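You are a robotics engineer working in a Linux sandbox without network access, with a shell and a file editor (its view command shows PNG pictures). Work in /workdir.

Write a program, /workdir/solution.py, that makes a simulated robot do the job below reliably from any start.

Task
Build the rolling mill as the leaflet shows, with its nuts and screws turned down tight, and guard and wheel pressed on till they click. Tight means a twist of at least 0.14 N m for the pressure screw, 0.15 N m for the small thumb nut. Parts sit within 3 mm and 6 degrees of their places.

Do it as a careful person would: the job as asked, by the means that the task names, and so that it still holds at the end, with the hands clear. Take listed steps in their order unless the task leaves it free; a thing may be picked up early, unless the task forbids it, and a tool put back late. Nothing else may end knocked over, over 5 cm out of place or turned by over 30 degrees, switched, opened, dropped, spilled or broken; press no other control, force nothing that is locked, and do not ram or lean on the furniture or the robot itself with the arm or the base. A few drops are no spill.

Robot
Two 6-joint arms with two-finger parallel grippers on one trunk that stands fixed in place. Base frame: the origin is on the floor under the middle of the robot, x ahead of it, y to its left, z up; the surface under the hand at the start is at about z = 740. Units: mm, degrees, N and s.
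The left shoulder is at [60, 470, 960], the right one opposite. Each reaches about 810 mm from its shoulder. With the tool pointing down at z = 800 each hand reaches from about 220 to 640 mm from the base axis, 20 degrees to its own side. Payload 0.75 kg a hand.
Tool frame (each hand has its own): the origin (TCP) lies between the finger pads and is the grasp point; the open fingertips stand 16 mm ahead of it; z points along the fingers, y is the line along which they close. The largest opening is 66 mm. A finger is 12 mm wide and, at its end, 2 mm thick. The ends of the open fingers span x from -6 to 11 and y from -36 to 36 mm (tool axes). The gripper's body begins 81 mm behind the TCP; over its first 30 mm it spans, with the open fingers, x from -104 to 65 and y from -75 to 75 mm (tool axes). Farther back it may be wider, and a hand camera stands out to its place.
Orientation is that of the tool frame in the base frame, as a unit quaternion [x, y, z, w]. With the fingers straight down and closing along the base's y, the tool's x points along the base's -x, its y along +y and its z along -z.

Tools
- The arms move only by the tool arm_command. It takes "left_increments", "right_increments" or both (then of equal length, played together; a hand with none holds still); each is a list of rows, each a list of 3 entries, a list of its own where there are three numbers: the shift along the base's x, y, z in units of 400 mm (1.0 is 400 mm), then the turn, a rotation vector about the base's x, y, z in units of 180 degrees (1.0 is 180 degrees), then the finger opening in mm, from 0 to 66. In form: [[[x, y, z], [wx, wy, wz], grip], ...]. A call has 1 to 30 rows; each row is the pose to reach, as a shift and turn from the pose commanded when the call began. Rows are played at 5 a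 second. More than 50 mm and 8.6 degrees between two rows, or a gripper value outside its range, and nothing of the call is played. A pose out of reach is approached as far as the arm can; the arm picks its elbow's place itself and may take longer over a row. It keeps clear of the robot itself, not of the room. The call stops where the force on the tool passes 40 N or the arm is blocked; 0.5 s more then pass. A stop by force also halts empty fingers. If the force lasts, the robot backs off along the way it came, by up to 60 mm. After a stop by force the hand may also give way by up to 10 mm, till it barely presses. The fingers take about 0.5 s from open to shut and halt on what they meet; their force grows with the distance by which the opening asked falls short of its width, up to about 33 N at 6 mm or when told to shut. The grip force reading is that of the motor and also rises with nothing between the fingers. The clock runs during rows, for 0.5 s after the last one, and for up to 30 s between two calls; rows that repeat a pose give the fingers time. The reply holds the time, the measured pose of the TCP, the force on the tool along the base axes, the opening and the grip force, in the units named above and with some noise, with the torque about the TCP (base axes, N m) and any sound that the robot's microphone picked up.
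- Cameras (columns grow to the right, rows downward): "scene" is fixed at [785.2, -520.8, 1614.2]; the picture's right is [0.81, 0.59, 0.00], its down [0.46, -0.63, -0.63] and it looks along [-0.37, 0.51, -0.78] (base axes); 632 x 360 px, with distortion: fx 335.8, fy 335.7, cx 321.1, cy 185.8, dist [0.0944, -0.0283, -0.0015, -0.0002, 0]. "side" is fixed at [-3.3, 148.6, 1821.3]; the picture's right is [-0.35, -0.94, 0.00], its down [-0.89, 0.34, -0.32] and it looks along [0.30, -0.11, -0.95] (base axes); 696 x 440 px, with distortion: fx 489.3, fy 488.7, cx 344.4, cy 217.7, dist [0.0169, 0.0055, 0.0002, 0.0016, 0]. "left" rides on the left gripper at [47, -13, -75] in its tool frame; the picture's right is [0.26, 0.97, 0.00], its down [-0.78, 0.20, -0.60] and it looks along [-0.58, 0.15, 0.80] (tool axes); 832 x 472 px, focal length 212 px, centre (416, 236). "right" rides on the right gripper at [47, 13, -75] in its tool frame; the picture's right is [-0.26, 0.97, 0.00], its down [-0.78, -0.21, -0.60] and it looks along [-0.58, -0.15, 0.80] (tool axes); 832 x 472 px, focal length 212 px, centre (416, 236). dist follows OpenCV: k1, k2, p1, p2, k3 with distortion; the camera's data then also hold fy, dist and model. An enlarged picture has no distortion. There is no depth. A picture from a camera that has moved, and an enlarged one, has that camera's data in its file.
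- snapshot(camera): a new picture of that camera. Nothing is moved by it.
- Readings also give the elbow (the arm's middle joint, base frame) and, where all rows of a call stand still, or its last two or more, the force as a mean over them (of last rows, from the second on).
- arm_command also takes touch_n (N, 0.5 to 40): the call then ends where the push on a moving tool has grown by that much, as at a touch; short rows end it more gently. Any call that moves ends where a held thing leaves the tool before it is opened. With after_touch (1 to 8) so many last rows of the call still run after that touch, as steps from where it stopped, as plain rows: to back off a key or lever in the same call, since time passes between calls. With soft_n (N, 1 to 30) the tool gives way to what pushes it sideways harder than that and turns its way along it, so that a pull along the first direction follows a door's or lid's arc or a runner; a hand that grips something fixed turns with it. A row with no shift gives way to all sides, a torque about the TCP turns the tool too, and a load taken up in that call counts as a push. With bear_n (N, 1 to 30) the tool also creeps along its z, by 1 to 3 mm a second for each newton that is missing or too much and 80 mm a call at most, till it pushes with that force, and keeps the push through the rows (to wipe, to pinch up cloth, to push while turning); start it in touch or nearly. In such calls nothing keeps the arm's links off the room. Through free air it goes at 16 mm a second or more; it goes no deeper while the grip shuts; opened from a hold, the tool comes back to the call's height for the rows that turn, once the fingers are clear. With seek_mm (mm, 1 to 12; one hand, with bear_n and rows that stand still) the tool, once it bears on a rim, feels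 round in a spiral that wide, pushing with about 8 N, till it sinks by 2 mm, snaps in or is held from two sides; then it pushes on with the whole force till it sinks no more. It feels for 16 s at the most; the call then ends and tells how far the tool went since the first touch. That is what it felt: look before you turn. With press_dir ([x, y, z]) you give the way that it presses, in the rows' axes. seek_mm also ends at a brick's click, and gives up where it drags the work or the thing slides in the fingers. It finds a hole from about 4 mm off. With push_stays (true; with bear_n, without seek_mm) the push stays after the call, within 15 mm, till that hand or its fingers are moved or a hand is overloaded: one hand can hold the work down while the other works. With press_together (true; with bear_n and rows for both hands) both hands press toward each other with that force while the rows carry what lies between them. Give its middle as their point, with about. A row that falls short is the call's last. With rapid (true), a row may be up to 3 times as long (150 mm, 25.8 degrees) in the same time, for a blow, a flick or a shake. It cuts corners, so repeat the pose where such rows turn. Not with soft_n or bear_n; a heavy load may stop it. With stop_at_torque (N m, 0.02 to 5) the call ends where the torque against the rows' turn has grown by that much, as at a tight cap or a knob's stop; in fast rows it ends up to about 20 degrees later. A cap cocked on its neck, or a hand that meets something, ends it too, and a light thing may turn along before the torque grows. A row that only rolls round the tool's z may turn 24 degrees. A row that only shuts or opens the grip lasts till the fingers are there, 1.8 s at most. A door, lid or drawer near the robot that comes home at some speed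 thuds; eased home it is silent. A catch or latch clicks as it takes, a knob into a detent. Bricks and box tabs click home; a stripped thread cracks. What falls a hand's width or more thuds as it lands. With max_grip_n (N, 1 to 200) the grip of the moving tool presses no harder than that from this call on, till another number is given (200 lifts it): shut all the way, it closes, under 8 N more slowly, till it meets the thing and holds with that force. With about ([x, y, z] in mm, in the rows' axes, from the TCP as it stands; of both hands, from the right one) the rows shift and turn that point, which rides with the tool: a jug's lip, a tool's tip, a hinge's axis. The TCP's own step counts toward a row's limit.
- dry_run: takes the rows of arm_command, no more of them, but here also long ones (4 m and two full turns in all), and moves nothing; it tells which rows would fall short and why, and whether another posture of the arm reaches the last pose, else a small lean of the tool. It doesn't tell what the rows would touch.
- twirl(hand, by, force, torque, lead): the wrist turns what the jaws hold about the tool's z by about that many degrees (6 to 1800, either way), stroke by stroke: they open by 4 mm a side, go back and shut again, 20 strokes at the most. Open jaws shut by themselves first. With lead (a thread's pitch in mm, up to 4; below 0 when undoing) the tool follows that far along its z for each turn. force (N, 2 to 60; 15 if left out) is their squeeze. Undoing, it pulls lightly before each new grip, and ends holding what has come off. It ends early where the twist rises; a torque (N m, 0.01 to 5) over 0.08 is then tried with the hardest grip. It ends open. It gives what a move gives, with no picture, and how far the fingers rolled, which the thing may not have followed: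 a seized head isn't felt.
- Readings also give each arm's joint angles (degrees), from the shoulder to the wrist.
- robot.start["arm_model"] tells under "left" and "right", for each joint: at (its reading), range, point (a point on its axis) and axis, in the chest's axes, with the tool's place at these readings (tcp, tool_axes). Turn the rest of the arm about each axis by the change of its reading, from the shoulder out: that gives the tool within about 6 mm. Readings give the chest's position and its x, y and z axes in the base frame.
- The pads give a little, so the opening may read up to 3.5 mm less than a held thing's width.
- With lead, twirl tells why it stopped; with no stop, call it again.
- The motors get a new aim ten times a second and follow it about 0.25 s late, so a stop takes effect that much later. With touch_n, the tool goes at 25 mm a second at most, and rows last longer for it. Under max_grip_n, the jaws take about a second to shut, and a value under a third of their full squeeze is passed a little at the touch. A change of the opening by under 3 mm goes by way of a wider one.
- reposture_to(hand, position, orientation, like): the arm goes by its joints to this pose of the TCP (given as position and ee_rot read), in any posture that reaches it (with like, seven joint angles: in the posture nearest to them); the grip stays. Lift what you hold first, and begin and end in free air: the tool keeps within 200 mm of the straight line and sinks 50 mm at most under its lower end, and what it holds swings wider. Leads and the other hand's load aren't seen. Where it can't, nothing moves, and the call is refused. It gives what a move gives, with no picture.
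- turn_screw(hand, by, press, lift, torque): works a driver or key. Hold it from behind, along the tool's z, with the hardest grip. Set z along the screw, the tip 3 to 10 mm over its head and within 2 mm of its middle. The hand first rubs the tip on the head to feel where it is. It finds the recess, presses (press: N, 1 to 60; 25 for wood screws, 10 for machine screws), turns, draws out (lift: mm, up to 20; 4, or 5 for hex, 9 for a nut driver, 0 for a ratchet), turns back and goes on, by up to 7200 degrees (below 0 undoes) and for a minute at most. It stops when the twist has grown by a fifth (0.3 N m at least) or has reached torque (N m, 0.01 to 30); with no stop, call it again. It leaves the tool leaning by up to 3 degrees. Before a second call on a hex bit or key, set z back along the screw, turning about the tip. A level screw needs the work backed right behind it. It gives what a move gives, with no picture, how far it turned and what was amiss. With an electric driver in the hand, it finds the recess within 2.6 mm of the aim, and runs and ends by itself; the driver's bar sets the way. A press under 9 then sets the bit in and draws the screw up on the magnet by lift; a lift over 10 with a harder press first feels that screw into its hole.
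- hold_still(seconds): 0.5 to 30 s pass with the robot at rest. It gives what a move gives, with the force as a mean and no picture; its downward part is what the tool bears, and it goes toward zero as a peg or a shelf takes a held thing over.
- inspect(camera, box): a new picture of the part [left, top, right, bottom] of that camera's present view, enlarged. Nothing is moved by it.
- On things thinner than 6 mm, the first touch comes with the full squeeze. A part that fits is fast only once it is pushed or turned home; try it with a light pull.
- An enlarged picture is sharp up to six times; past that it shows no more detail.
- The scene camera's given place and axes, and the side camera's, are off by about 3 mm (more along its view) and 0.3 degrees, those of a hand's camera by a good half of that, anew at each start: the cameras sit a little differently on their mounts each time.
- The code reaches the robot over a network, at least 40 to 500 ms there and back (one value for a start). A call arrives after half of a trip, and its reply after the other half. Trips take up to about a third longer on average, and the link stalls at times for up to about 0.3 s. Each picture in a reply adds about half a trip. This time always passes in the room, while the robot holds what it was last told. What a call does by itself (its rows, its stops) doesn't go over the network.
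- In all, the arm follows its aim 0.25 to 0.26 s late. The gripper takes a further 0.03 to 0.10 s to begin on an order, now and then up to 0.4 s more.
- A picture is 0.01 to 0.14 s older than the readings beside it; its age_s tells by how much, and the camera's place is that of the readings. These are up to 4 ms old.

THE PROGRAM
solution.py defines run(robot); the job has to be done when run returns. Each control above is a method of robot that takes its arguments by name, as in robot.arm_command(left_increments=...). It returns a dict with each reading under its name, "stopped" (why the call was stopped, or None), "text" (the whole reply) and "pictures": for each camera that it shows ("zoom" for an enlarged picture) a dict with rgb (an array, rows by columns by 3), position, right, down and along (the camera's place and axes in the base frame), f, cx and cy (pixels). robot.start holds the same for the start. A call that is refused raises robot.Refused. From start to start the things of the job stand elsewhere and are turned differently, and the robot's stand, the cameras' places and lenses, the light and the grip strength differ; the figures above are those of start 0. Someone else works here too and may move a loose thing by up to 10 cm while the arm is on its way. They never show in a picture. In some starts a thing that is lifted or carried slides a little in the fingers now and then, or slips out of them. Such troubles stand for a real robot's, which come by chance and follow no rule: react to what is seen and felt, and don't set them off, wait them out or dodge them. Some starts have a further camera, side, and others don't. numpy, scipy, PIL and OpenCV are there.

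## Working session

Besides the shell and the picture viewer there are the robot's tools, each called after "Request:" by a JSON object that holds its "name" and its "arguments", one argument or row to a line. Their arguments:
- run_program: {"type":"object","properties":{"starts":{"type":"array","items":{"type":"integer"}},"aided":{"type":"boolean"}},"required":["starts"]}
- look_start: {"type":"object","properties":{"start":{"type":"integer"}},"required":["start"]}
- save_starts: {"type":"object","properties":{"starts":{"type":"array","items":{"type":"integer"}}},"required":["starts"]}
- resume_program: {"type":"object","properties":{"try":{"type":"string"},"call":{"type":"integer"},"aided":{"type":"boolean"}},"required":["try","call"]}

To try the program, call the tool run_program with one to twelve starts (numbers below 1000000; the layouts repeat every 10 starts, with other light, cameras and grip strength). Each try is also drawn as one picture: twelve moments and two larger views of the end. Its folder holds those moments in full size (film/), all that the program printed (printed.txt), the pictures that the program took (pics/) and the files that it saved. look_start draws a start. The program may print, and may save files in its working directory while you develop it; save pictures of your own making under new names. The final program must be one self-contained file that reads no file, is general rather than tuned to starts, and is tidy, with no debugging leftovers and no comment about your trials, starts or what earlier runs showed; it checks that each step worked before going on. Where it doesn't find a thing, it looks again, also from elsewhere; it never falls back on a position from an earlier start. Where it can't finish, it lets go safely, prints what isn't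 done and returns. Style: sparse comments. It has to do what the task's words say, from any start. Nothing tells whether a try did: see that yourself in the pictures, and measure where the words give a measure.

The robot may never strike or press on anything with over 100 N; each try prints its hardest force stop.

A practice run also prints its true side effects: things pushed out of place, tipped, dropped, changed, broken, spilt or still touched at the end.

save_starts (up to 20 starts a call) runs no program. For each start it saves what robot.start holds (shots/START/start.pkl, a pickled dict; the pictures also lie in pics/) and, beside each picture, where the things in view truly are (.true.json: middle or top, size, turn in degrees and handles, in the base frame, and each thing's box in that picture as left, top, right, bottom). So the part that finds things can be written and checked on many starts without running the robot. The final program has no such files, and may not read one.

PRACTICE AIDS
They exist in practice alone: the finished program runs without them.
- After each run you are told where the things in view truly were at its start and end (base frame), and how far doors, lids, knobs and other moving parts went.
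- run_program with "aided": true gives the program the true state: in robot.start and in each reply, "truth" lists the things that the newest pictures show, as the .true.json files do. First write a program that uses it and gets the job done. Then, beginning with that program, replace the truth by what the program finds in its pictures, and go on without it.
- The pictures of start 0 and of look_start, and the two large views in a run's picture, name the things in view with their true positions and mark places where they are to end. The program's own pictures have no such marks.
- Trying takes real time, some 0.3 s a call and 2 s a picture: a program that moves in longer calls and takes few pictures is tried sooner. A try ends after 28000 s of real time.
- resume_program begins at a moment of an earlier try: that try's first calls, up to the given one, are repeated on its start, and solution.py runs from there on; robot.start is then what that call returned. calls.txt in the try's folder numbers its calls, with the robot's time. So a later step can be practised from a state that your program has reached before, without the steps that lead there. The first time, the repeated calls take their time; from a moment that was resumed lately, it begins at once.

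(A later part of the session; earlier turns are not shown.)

```bash
cd /workdir; ls runs/050_start85/film | tail -5; python3 - <<'E'
import cv2,numpy as np,glob,os
rows=[]
for d in ('048_start81','048_start82','048_start84','050_start85','050_start86','050_start87','050_start88'):
    fs=sorted(glob.glob(f'runs/{d}/pics/*.png'),key=lambda f:int(os.path.basename(f).split('_')[0]))
    wide=[f for f in fs if 'zoom' not in f]
    im=cv2.imread(sorted(glob.glob(f'runs/{d}/film/*'))[-1]); 
    last=[f for f in sorted(glob.glob(f'runs/{d}/film/*'))]
    print(d,[os.path.basename(f) for f in last[-3:]],im.shape, os.path.basename(wide[-1]))
E
```

```text
07_895s.png
08_1107s.png
09_1366s.png
10_1683s.png
11_2047s.png
048_start81 ['09_1426s.png', '10_1760s.png', '11_2120s.png'] (400, 640, 3) 1464_right.png
048_start82 ['09_1490s.png', '10_1836s.png', '11_2230s.png'] (400, 640, 3) 1429_right.png
048_start84 ['09_1855s.png', '10_2533s.png', '11_2724s.png'] (400, 640, 3) 1666_right.png
050_start85 ['09_1366s.png', '10_1683s.png', '11_2047s.png'] (400, 640, 3) 1418_right.png
050_start86 ['09_1362s.png', '10_1676s.png', '11_1964s.png'] (400, 640, 3) 1249_right.png
050_start87 ['09_1449s.png', '10_1780s.png', '11_2187s.png'] (400, 640, 3) 1547_right.png
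050_start88 ['09_1416s.png', '10_1848s.png', '11_2248s.png'] (400, 640, 3) 1558_right.png
```

```bash
cd /workdir && python3 - <<'E'
import cv2,numpy as np,glob,os
ims=[]
for d in ('048_start81','048_start82','048_start84','050_start85','050_start86','050_start87','050_start88'):
    im=cv2.imread(sorted(glob.glob(f'runs/{d}/film/*'))[-1]); b=cv2.GaussianBlur(im,(0,0),1.5).astype(float)+6
    m=(np.log(b[...,0]/b[...,2])>.45)&(np.log(b[...,0]/b[...,1])>.15)
    n,l,s,c=cv2.connectedComponentsWithStats(cv2.dilate(m.astype('u1'),np.ones((9,9)))); k=1+s[1:,4].argmax(); x,y=c[k].astype(int)
    crop=cv2.copyMakeBorder(im,60,60,60,60,0)[y+60-48:y+60+36,x+60-42:x+60+42]
    crop=cv2.resize(((crop/255.)**.75*255).astype('u1'),(420,420),interpolation=cv2.INTER_CUBIC); cv2.putText(crop,d[-2:],(4,22),0,.8,(0,255,255),2); ims.append(crop)
ims.append(ims[0]*0)
cv2.imwrite('pics/m.png',np.vstack([np.hstack(ims[:4]),np.hstack(ims[4:])]))
E
```

```text
(no output)
```

View /workdir/pics/m.png

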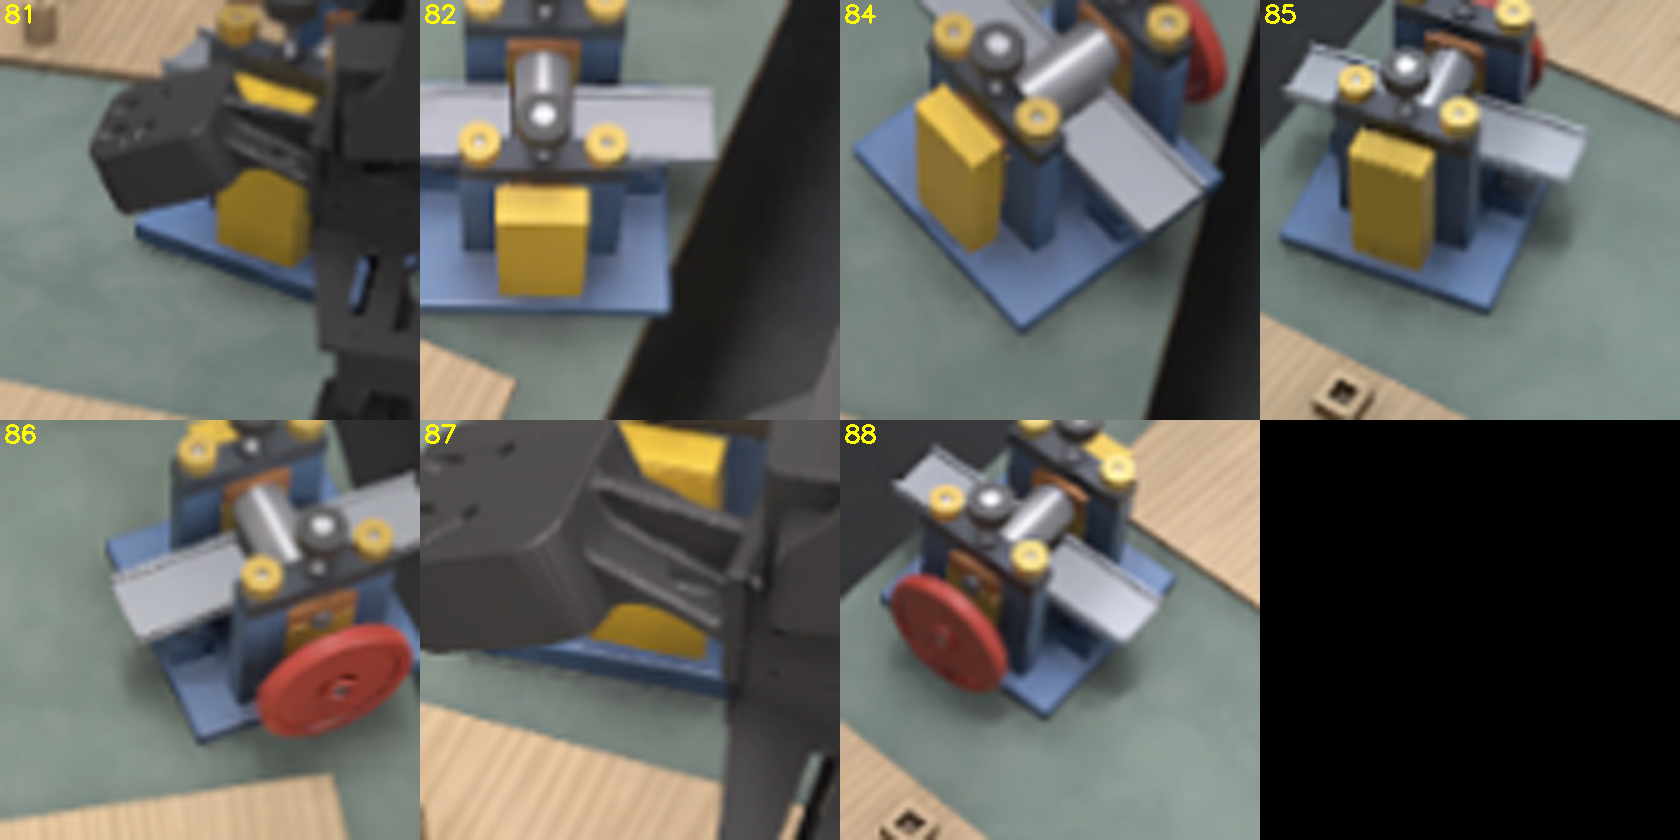

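```bash
cd /workdir && python3 - <<'E'
import cv2,numpy as np,glob,os
rows=[]
for d in ('048_start81','050_start87','048_start82'):
    film=cv2.imread(f'runs/{d}/film.png'); end=film[-400:]
    fs=sorted(glob.glob(f'runs/{d}/pics/*.png'),key=lambda f:int(os.path.basename(f).split('_')[0]))
    wide=[f for f in fs if 'zoom' not in f]
    im=cv2.imread(wide[-1]); im=cv2.resize(((im/255.)**.75*255).astype('u1'),(705,400),interpolation=cv2.INTER_AREA)
    rows.append(np.hstack([end,im]))
cv2.imwrite('pics/m.png',cv2.resize(np.vstack(rows),None,fx=.85,fy=.85,interpolation=cv2.INTER_AREA))
E
```

```text
(no output)
```

View /workdir/pics/m.png

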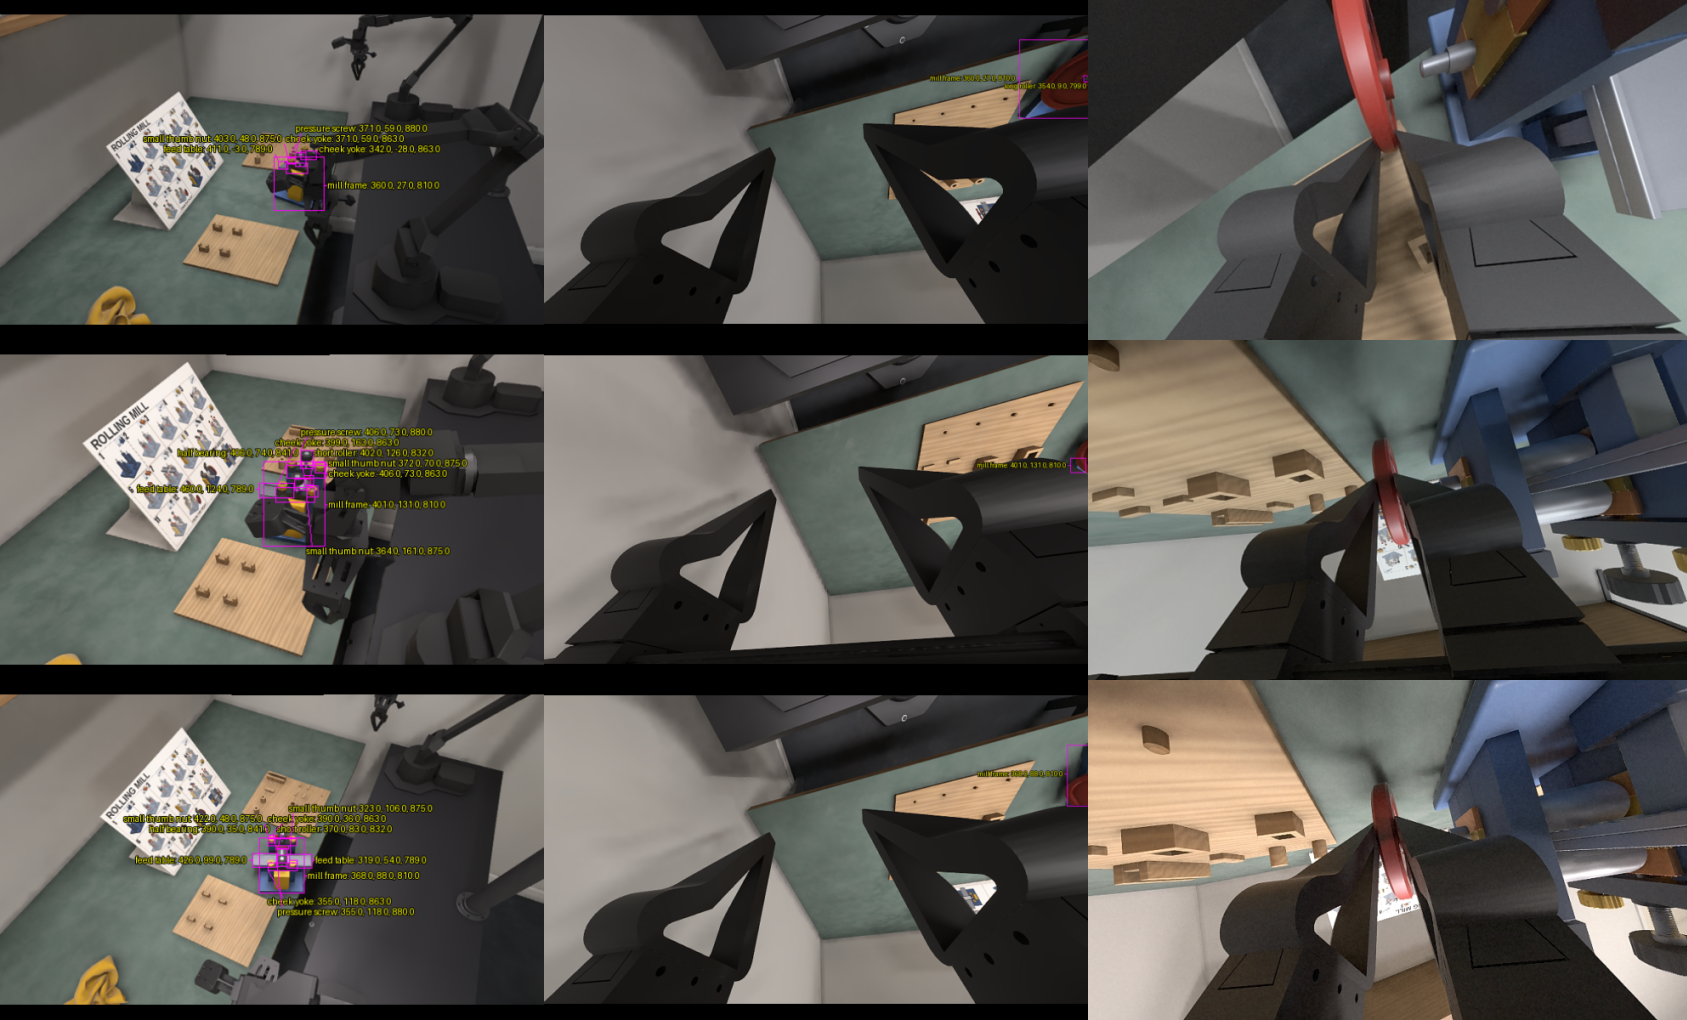

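```bash
cd /workdir && sed -n '1280,1470p' runs/047_start74/log.txt | grep -v "creep\|home\|\[o\|stroke\|  frame\|within\|righted" | cut -c1-150 | head -70; python3 - <<'E'
import cv2,numpy as np,glob,os
d='runs/047_start74'
fs=sorted(glob.glob(f'{d}/pics/*.png'),key=lambda f:int(os.path.basename(f).split('_')[0]))
film=cv2.imread(f'{d}/film.png'); end=film[-400:]
ims=[cv2.resize(((cv2.imread([f for f in fs if s in f][-1])/255.)**.6*255).astype('u1'),(640,363)) for s in ('left','right')]
cv2.imwrite('pics/m.png',np.vstack([end,np.hstack(ims)]))
E
```

```text
gauge feed table [0.86 0.86 0.65 0.49 0.4 0.36 0.24] 0.90 [-0.06 -0.1 -0. 0. -0.32 0.12] ray 30.04
DONE 8 feed table 1633.10
route feed table 3.38 right seat 1633.10
 examine feed table 0.83 [0.85 0.94 0. 1. ] [-0.85 -1.74 0.09 1.43 -0.4 2.95]
 rec True [('pressu', 0.58), ('pressu', 0.4), ('pressu', 0.39), ('pressu', 0.25), ('pressu', 0.27)] [0.77 0.56 0. 1. ]
 examine pressure screw 0.58 [0.77 0.56 0. 1. ] [-0.04 -0.17 -1.27 1.01 0.11 2.6 ]
 rec True [('yoke', 0.46), ('yoke', 0.42), ('yoke', 0.41), ('yoke', 0.37), ('yoke', 0.34)] [0.8 0.99 0.39 0.8 ]
 spot dark [ 280.91 -223.44 750. ] None
pick right feed table [ 389.39 -286.98 782.59] cost 0.69 2.30 0.58 tilt 19.97 open 55.80 43.80 askew 0 lead inf
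 gap 43.70 [-8.2 -3.4 5. ]
 held feed table 0.75 0.94 [-0.38 0.2 -0.49 0.08 -0.37 0.06] 43.70 [-7.23 -0.21 79.36]
 frame 0.70 0.33 [-0.02 -0.16 0.14 0.07 -2.04 -0.51]
 engage feed table (0, 0) depth 9 early 0.00
 held feed table 0.83 0.89 [ 0.31 -0.79 -0.08 -0.63 -0.25 -0.13] 43.70 [-8.29 -0.65 79.39]
 frame 0.75 0.40 [-0.04 -0.16 0.08 -0.13 -1.88 -0.45]
gauge feed table [0.88 0.88 0.56 0.51 0.48 0.36 0.33] 1.00 [0.01 0.42 0.01 0.17 0.08 0.13] ray 31.19
DONE 9 feed table 1676.20
route guard 17.20 right [390. 150. 748.6] 1676.20
 settle [-0.24 0.66 -0.05 0.38 -1.05 -1.07] [-0.07 0.59 0.26 -0.32 -0.24 -2.19] 1686.80
 examine guard 0.89 [0.9 0.99 0. 1. ] [ 0.37 -0.26 -0.4 4.4 0.65 -5.08]
 rec False [] 0
 spot red [ 617.04 -296.52 750. ] None
pick right guard [ 728.35 -417.98 790.07] cost 0.26 2.86 0.99 tilt 40.37 open 32.40 20.40 askew 0 lead 173.02
 gap 19.50 [-17.1 1.3 4.2]
 held guard 0.91 0.62 [-0.4 0.11 0.09 0.72 -0.52 -0.11] 19.50 [32.82 -0.34 73.34]
set down guard [ 0.23 0.09 -0.09 -1.09 0.93 -1.79] [-2.8 -4. 6.5]
 examine guard 0.95 [0.96 0.97 0. 1. ] [-0.18 -0.21 -0.02 -1.42 0.43 0.56]
route guard 2.55 left seat 1591.30
 examine guard 0.90 [0.96 0.99 0.05 1. ] [-0.04 0.22 0.21 1.64 2.1 0.75]
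pick left guard [389.11 153.56 798.71] cost 0.51 0.89 1.17 tilt 40.10 open 61.00 49.00 askew 0 lead 172.17
 gap 48.40 [ 19.7 -12.4 -0.9]
 held guard 0.94 0.77 [-0.02 0.12 -0.02 -0.31 -0.22 -1.23] 48.40 [-28.78 -0.21 55.59]
 frame 0.78 0.20 [-0.44 1.06 -0.19 -1.8 -1.07 -2.49]
 engage guard (0, 0) depth 9 early 0.00
SOUND 1773.60 heard: snap
 snapped True [-0.47 -0.1 -0.5 2.04 1.06 2.08] [-19.4 18.3 8.8]
DONE 10 guard 1780.90
route yoke 0.93 right seat 1723.00
 examine yoke 0.76 [0.82 0.86 0. 1. ] [ 0.83 0.11 0.06 -0.08 3.94 6.36]
pick right yoke [ 444.62 -364.99 766.06] cost 0.00 0.51 0.10 tilt 0.28 open 32.00 20 askew 0 lead 62.59
 gap 19.50 [4.3 2.1 6.2]
 held yoke 0.70 0.68 [ 0.4 -0.21 -0.03 0.3 -0.73 -0.14] 19.50 [ 3.83 -0.88 16.25]
 frame 0.84 0.20 [-0.23 -0.4 0.23 0.78 -1.3 -1.07]
 engage yoke (0, 0) depth 9 early 0.00
 held yoke 0.70 0.68 [ 0.14 0.09 0.06 0.04 0.01 -0.07] 19.50 [ 3.88 -0.89 16.18]
 frame 0.86 0.12 [ 0.05 -0.8 0.16 0.47 -1.19 -1.9 ]
gauge yoke [0.75 0.75 0.75 0.71 0.52 0.48 0.46] 0.97 [-0.48 -1.27 0.6 -0.4 0.48 1.85] ray 17.71
DONE 11 yoke 1819.20
route yoke 2.42 right seat 1819.20
 examine yoke 0.76 [0.79 0.92 0. 1. ] [-0.83 -0.54 0.04 1.47 1.4 2.98]
 rec False [('feed t', 0.19), ('yoke', 0.17), ('yoke', 0.17), ('yoke', 0.14), ('short ', 0.1)] [0.48 0.84 0.23 0.48]
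 spot grey [ 283.28 -420.64 750. ] None
 rec False [] 0
 spot dark [ 283.5 -444.9 750. ] None
pick right yoke [ 346.67 -434.29 758.54] cost 0.04 1.01 1.38 tilt 1.49 open 32.00 20 askew 0 lead 36.88
 gap 19.50 [ 2.5 0.4 10. ]
 held yoke 0.75 0.72 [-0.49 -0.25 -0.04 0.11 -0.83 0.02] 19.50 [ 2.92 -0.68 21.15]
 frame 0.75 0.14 [-0.03 0.34 0.33 0.07 -1.53 -2.4 ]
 engage yoke (0, 0) depth 9 early 4.00
 held yoke 0.78 0.72 [-0.39 -0.04 -0.08 0.06 0.02 -0.05] 19.50 [ 2.96 -0.6 21.1 ]
 frame 0.67 0.14 [ 1.01 -0.49 0.34 -1.94 -3.33 -3.44]
gauge yoke [0.73 0.74 0.73 0.64 0.46 0.46 0.45] 0.97 [ 1.78 0.07 -0.26 -1.71 -0.22 4.73] ray 17.03
DONE 12 yoke 1858.60
route nut 1.64 right seat 1858.60
 examine nut 0.89 [0.93 0.91 0. 1. ] [ 1.36 -0.29 0.52 -0.89 1.88 0.08]
lost pressure screw [ 494.87 -228.09 774.61]
 rec False [] 0
 spot red [ 449.33 -456.61 750. ] None
```

View /workdir/pics/m.png

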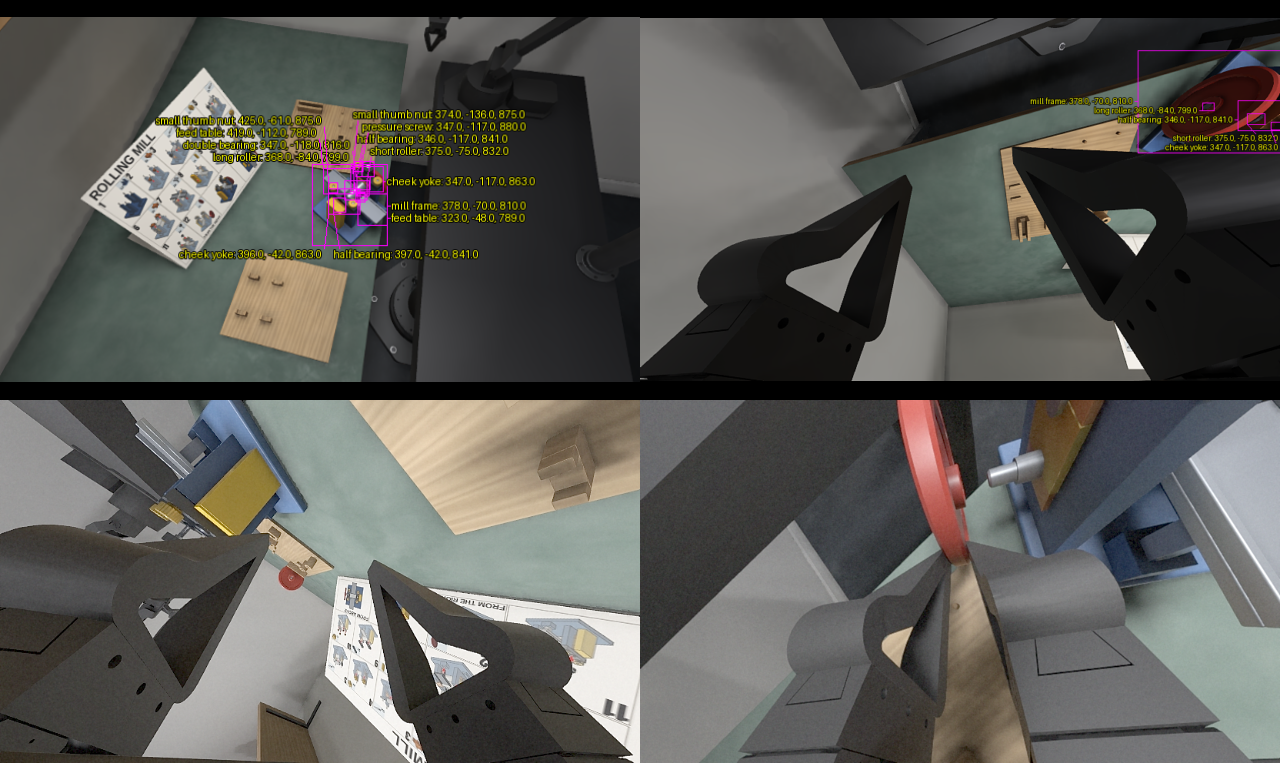

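Request:
{"name": "run_program", "arguments": {
  "starts": [89,90,93,94]
}}

```text
start 89: the program ran to its end; ended at 2958 s after 1645 calls; force stops 0; side effects: none; picture: runs/051_start89/film.png
truly, at the start (base frame, mm): mill frame middle [554.0, 105.0, 810.0], turned 138.0 degrees; long roller middle [559.0, 360.0, 773.0], turned 0.0 degrees; short roller middle [622.0, 374.0, 773.0], turned 0.0 degrees; half bearing middle [388.0, 155.0, 748.0], turned -132.0 degrees; double bearing middle [395.0, 484.0, 762.0], turned 179.0 degrees; half bearing middle [493.0, 430.0, 757.0], turned -90.0 degrees; feed table middle [369.0, -84.0, 773.0], turned -178.0 degrees; cheek yoke middle [675.0, -327.0, 749.0], turned -74.0 degrees; half bearing middle [366.0, 278.0, 748.0], turned 146.0 degrees; double bearing middle [634.0, 506.0, 752.0], turned -91.0 degrees; half bearing middle [421.0, 430.0, 757.0], turned -90.0 degrees; feed table middle [738.0, -174.0, 773.0], turned 139.0 degrees; cheek yoke middle [480.0, -316.0, 755.0], turned 167.0 degrees; pressure screw middle [591.0, -61.0, 779.0], turned 165.0 degrees; small thumb nut middle [401.0, -355.0, 747.0], turned 176.0 degrees; small thumb nut middle [528.0, -371.0, 747.0], turned -25.0 degrees
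truly, at the end (base frame, mm): mill frame middle [436.0, 124.0, 810.0], turned 130.0 degrees; long roller middle [424.0, 138.0, 799.0], turned 40.0 degrees; short roller middle [433.0, 127.0, 832.0], turned 40.0 degrees; half bearing middle [399.0, 168.0, 792.0], turned -50.0 degrees; double bearing middle [399.0, 168.0, 816.0], turned 130.0 degrees; half bearing middle [458.0, 98.0, 792.0], turned -50.0 degrees; feed table middle [384.0, 96.0, 789.0], turned -50.0 degrees; cheek yoke middle [457.0, 98.0, 863.0], turned -50.0 degrees; half bearing middle [458.0, 98.0, 841.0], turned 130.0 degrees; double bearing middle [458.0, 98.0, 816.0], turned -50.0 degrees; half bearing middle [399.0, 168.0, 841.0], turned -50.0 degrees; feed table middle [473.0, 170.0, 789.0], turned -50.0 degrees; cheek yoke middle [400.0, 169.0, 863.0], turned 130.0 degrees; pressure screw middle [400.0, 169.0, 880.0], turned -144.0 degrees; small thumb nut middle [425.0, 190.0, 875.0], turned 158.0 degrees; small thumb nut middle [373.0, 146.0, 875.0], turned 66.0 degrees
Setback: the left arm met something on its way.
Setback: there is no grasp for the half bearing.
Setback: the half bearing is not in its place.
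Setback: the frame is not where it was.
Setback: the frame is not where it was.
The rolling mill is built.

start 90: the program ran to its end; ended at 2006 s after 1389 calls; force stops 0; side effects: none; picture: runs/051_start90/film.png
truly, at the start (base frame, mm): mill frame middle [461.0, 80.0, 810.0], turned 145.0 degrees; long roller middle [509.0, 310.0, 773.0], turned 0.0 degrees; short roller middle [572.0, 324.0, 773.0], turned 0.0 degrees; half bearing middle [308.0, 93.0, 748.0], turned 89.0 degrees; double bearing middle [305.0, 309.0, 756.0], turned 80.0 degrees; half bearing middle [443.0, 380.0, 757.0], turned -90.0 degrees; feed table middle [491.0, -158.0, 782.0], turned -84.0 degrees; cheek yoke middle [440.0, -267.0, 766.0], turned -90.0 degrees; half bearing middle [329.0, 247.0, 753.0], turned 180.0 degrees; double bearing middle [334.0, 489.0, 756.0], turned -56.0 degrees; half bearing middle [371.0, 380.0, 757.0], turned -90.0 degrees; feed table middle [438.0, -407.0, 773.0], turned 33.0 degrees; cheek yoke middle [440.0, -319.0, 766.0], turned -90.0 degrees; pressure screw middle [313.0, -259.0, 770.0], turned 175.0 degrees; small thumb nut middle [382.0, -188.0, 756.0], turned 75.0 degrees; small thumb nut middle [364.0, -448.0, 747.0], turned 85.0 degrees
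truly, at the end (base frame, mm): mill frame middle [372.0, 76.0, 810.0], turned 109.0 degrees; long roller middle [365.0, 95.0, 799.0], turned -161.0 degrees; short roller middle [370.0, 83.0, 832.0], turned 20.0 degrees; half bearing middle [353.0, 131.0, 792.0], turned 109.0 degrees; double bearing middle [352.0, 131.0, 816.0], turned 109.0 degrees; half bearing middle [352.0, 131.0, 841.0], turned -71.0 degrees; feed table middle [313.0, 69.0, 789.0], turned -70.0 degrees; cheek yoke middle [440.0, -267.0, 766.0], turned -90.0 degrees; half bearing middle [383.0, 45.0, 792.0], turned -71.0 degrees; double bearing middle [383.0, 45.0, 816.0], turned -70.0 degrees; half bearing middle [383.0, 45.0, 841.0], turned 109.0 degrees; feed table middle [422.0, 107.0, 789.0], turned 110.0 degrees; cheek yoke middle [440.0, -319.0, 766.0], turned -90.0 degrees; pressure screw middle [313.0, -259.0, 770.0], turned 175.0 degrees; small thumb nut middle [382.0, -188.0, 756.0], turned 75.0 degrees; small thumb nut middle [364.0, -448.0, 747.0], turned 85.0 degrees
Setback: the right arm met something on its way.
Setback: the guard does not go in.
Setback: something is in the way of putting the guard down.
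Setback: something is in the way of putting the guard down.
Setback: the guard does not go in.
Setback: the guard does not go in.
Setback: the guard does not go in.
Setback: the guard does not go in.
Setback: the guard does not go in.
Stopped: the guard does not go in. Not done: guard, yoke, yoke, nut, nut, nut, nut, pressure screw, pressure screw, wheel

start 93: the program ran to its end; ended at 2419 s after 1567 calls; force stops 4, the hardest at 40 N; side effects: none; picture: runs/051_start93/film.png
truly, at the start (base frame, mm): mill frame middle [592.0, -21.0, 810.0], turned 90.0 degrees; long roller middle [559.0, 260.0, 773.0], turned 0.0 degrees; short roller middle [622.0, 274.0, 773.0], turned 0.0 degrees; half bearing middle [445.0, 124.0, 748.0], turned -179.0 degrees; double bearing middle [651.0, 162.0, 765.0], turned -168.0 degrees; half bearing middle [493.0, 330.0, 757.0], turned -90.0 degrees; feed table middle [412.0, -12.0, 773.0], turned 62.0 degrees; cheek yoke middle [632.0, -444.0, 749.0], turned 70.0 degrees; half bearing middle [396.0, 246.0, 757.0], turned 87.0 degrees; double bearing middle [348.0, 138.0, 756.0], turned 22.0 degrees; half bearing middle [421.0, 330.0, 757.0], turned -90.0 degrees; feed table middle [547.0, -246.0, 782.0], turned -21.0 degrees; cheek yoke middle [458.0, -383.0, 762.0], turned -24.0 degrees; pressure screw middle [397.0, 75.0, 770.0], turned 87.0 degrees; small thumb nut middle [389.0, -83.0, 747.0], turned -175.0 degrees; small thumb nut middle [465.0, -130.0, 749.0], turned -153.0 degrees
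truly, at the end (base frame, mm): mill frame middle [382.0, -23.0, 811.0], turned 99.0 degrees; long roller middle [378.0, -5.0, 799.0], turned 9.0 degrees; short roller middle [381.0, -18.0, 832.0], turned 9.0 degrees; half bearing middle [387.0, -56.0, 792.0], turned 100.0 degrees; double bearing middle [387.0, -56.0, 816.0], turned -81.0 degrees; half bearing middle [387.0, -56.0, 841.0], turned -81.0 degrees; feed table middle [323.0, -21.0, 789.0], turned 99.0 degrees; cheek yoke middle [388.0, -56.0, 863.0], turned -80.0 degrees; half bearing middle [372.0, 34.0, 792.0], turned 99.0 degrees; double bearing middle [372.0, 33.0, 816.0], turned 99.0 degrees; half bearing middle [372.0, 33.0, 841.0], turned 99.0 degrees; feed table middle [437.0, -2.0, 789.0], turned -81.0 degrees; cheek yoke middle [374.0, 33.0, 863.0], turned 99.0 degrees; pressure screw middle [374.0, 33.0, 880.0], turned 97.0 degrees; small thumb nut middle [406.0, 39.0, 875.0], turned 137.0 degrees; small thumb nut middle [354.0, -62.0, 875.0], turned -99.0 degrees
Setback: the fingers have missed the feed table.
Setback: the feed table is not where it was.
Setback: the nut is not in the fingers.
The rolling mill is built.

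start 94: the program ran to its end; ended at 1969 s after 1316 calls; force stops 0; side effects: none; picture: runs/051_start94/film.png
truly, at the start (base frame, mm): mill frame middle [535.0, -43.0, 810.0], turned -88.0 degrees; long roller middle [527.0, 215.0, 773.0], turned -3.0 degrees; short roller middle [591.0, 226.0, 773.0], turned -3.0 degrees; half bearing middle [530.0, 67.0, 748.0], turned -102.0 degrees; double bearing middle [415.0, 80.0, 756.0], turned 129.0 degrees; half bearing middle [465.0, 288.0, 757.0], turned -93.0 degrees; feed table middle [385.0, -288.0, 782.0], turned -52.0 degrees; cheek yoke middle [440.0, -367.0, 766.0], turned -90.0 degrees; half bearing middle [587.0, 120.0, 757.0], turned -70.0 degrees; double bearing middle [310.0, 25.0, 756.0], turned -98.0 degrees; half bearing middle [393.0, 291.0, 757.0], turned -93.0 degrees; feed table middle [506.0, -537.0, 773.0], turned -16.0 degrees; cheek yoke middle [341.0, -435.0, 758.0], turned -44.0 degrees; pressure screw middle [422.0, -207.0, 779.0], turned -157.0 degrees; small thumb nut middle [347.0, -77.0, 747.0], turned -6.0 degrees; small thumb nut middle [613.0, -356.0, 756.0], turned 73.0 degrees
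truly, at the end (base frame, mm): mill frame middle [378.0, -70.0, 810.0], turned -123.0 degrees; long roller middle [368.0, -85.0, 799.0], turned -32.0 degrees; short roller middle [375.0, -75.0, 832.0], turned 147.0 degrees; half bearing middle [396.0, -41.0, 792.0], turned -123.0 degrees; double bearing middle [396.0, -41.0, 816.0], turned -122.0 degrees; half bearing middle [347.0, -118.0, 841.0], turned 57.0 degrees; feed table middle [322.0, -48.0, 789.0], turned -122.0 degrees; cheek yoke middle [347.0, -118.0, 863.0], turned -123.0 degrees; half bearing middle [347.0, -118.0, 792.0], turned -122.0 degrees; double bearing middle [347.0, -118.0, 816.0], turned -123.0 degrees; half bearing middle [396.0, -41.0, 841.0], turned 57.0 degrees; feed table middle [420.0, -111.0, 789.0], turned -123.0 degrees; cheek yoke middle [395.0, -41.0, 863.0], turned -123.0 degrees; pressure screw middle [395.0, -41.0, 880.0], turned 157.0 degrees; small thumb nut middle [318.0, -100.0, 875.0], turned -5.0 degrees; small thumb nut middle [367.0, -23.0, 875.0], turned 87.0 degrees
Setback: the double bearing is not where it was.
Setback: the nut rolls out of the fingers.
The rolling mill is built.
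```

```bash
cd /workdir; ls runs/051_start90/pics | grep png | sort -n | awk -F_ '$1>600' | tr '\n' ' ' | sed 's/.png//g; s/_zoom/z/g; s/_left/L/g; s/_right/R/g' | cut -c1-1500; grep -n "def guard_shape" -A14 src/12_models.py; grep -n "Seat(GUARD" -B1 -A2 src/*.py | cut -c1-200
```

```text
609z 615z 616L 626z 627L 628z 636z 642L 643z 644z 647z 648L 649z 659z 668z 672z 673z 674z 675R 676z 677z 689z 691z 694z 695R 696z 721z 722R 723z 737z 738R 739z 749z 750R 751z 759z 760R 761z 768z 769R 770z 780z 781R 782z 790z 794z 804z 815z 824z 826z 827z 828R 845z 846R 847z 859z 860R 861z 873z 874R 875z 886z 887R 888z 899z 900R 901z 912z 913R 914z 926z 927R 928z 939z 945z 953z 955z 956z 957R 958z 959z 977z 978R 979z 990z 991R 992z 1003z 1004R 1005z 1016z 1017R 1018z 1029z 1030R 1031z 1043z 1044R 1045z 1056z 1057R 1058z 1069z 1075z 1084z 1087z 1088R 1101z 1102R 1103z 1116z 1117R 1118z 1129z 1130R 1131z 1142z 1143R 1144z 1155z 1156R 1157z 1169z 1170R 1171z 1182z 1183R 1184z 1195z 1199z 1207z 1210z 1211z 1212R 1227z 1229z 1231z 1232R 1233z 1244z 1245R 1246z 1257z 1258R 1259z 1270z 1271R 1272z 1283z 1284R 1285z 1296z 1297R 1298z 1310z 1311R 1312z 1323z 1327z 1335z 1337z 1338R 1339z 1349z 1350R 1351z 1364z 1365R 1366z 1377z 1378R 1379z 1391z 1392R 1393z 1404z 1405R 1406z 1417z 1418R 1419z 1430z 1431R 1432z 1443z 1447z 1455z 
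58:def guard_shape():
59-    s = Shape()
60-    s.block((-10.2, -7.2), 21.6, (0, 98))
61-    s.block(10.2, 24.5, (98, 101))
62-    for a in SIGNS:
63-        s.block(10.2, (a * 21.6, a * 24.5), (0, 98))
64-    return s.finish(1.5)
65-
66-
67-def yoke_shape():
68-    s = Shape()
69-    s.block(10, 46, (0, 14))
70-    s.rod(Z, (14, 17.5), 9)
71-    s.ring((0, 0, 17.5), Z, 5.2)
72-    for y, z in itertools.product((-34, 34), (0, 14)):
src/50_plan.py-25-         [Seat(FEED, shift(0, 58 * side, 16), 20, 20) for side in SIGNS],
src/50_plan.py:26:         [Seat(GUARD, shift(-70.6, 0, 16), 96, 10)],
src/50_plan.py-27-         [Seat(YOKE, shift(x, 0, 114), 27, 27, early=8) for x in CHEEKS],
src/50_plan.py-28-         [Seat(NUT, shift(x, 34 * side, 128), 13, 13, thread=6.5) for x in CHEEKS for side in SIGNS],
```

View /workdir/runs/051_start90/film.png

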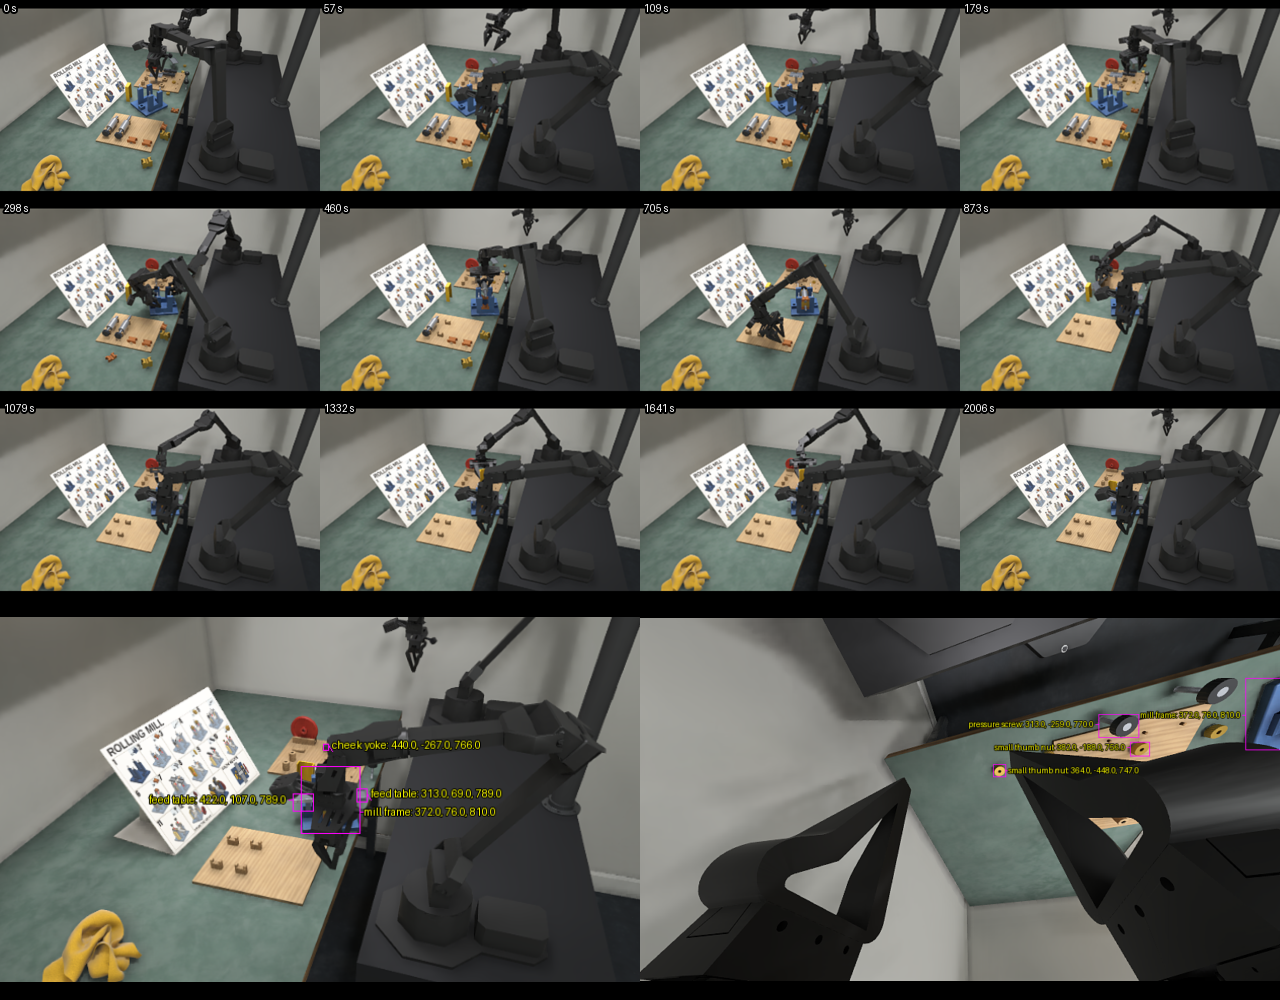

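```bash
cd /workdir && python3 - <<'E'
import cv2,numpy as np,glob
d='runs/051_start90/pics/'
ims=[]
for n in (672,675,689,694,695,696,721,722,790,794,804,815,824,826,828,845,846,847,953,955):
    f=glob.glob(f'{d}{n}_*.png')[0]; im=cv2.imread(f); im=((im/255.)**.7*255).astype('u1'); im=cv2.resize(im,(416,236),interpolation=cv2.INTER_AREA); cv2.putText(im,str(n),(4,16),0,.6,(0,255,255),2); ims.append(im)
cv2.imwrite('pics/m.png',np.vstack([np.hstack(ims[k:k+4]) for k in range(0,20,4)]))
E
grep -v "arm_command$" runs/051_start90/calls.txt | sed -n '/^6[3-9][0-9] \|^7[0-9][0-9] /p' | cut -c1-60 | tr '\n' ';' | cut -c1-1800
```

```text
634 1012.1 s reposture_to;635 1012.4 s inspect;637 1018.0 s inspect;639 1023.4 s inspect;640 1023.8 s snapshot;641 1024.2 s inspect;666 1058.4 s inspect;667 1058.8 s snapshot;668 1059.2 s inspect;681 1079.1 s inspect;682 1079.6 s snapshot;683 1080.0 s inspect;693 1096.2 s inspect;694 1096.6 s snapshot;695 1097.0 s inspect;703 1110.7 s inspect;704 1111.2 s snapshot;705 1111.6 s inspect;712 1124.2 s inspect;713 1124.6 s snapshot;714 1125.0 s inspect;723 1140.0 s inspect;724 1140.4 s snapshot;725 1140.8 s inspect;733 1154.5 s inspect;737 1167.0 s inspect;747 1184.1 s inspect;757 1201.4 s inspect;766 1213.1 s inspect;768 1216.9 s inspect;769 1217.4 s inspect;770 1218.0 s snapshot;787 1247.1 s inspect;788 1247.6 s snapshot;789 1248.0 s inspect;
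```

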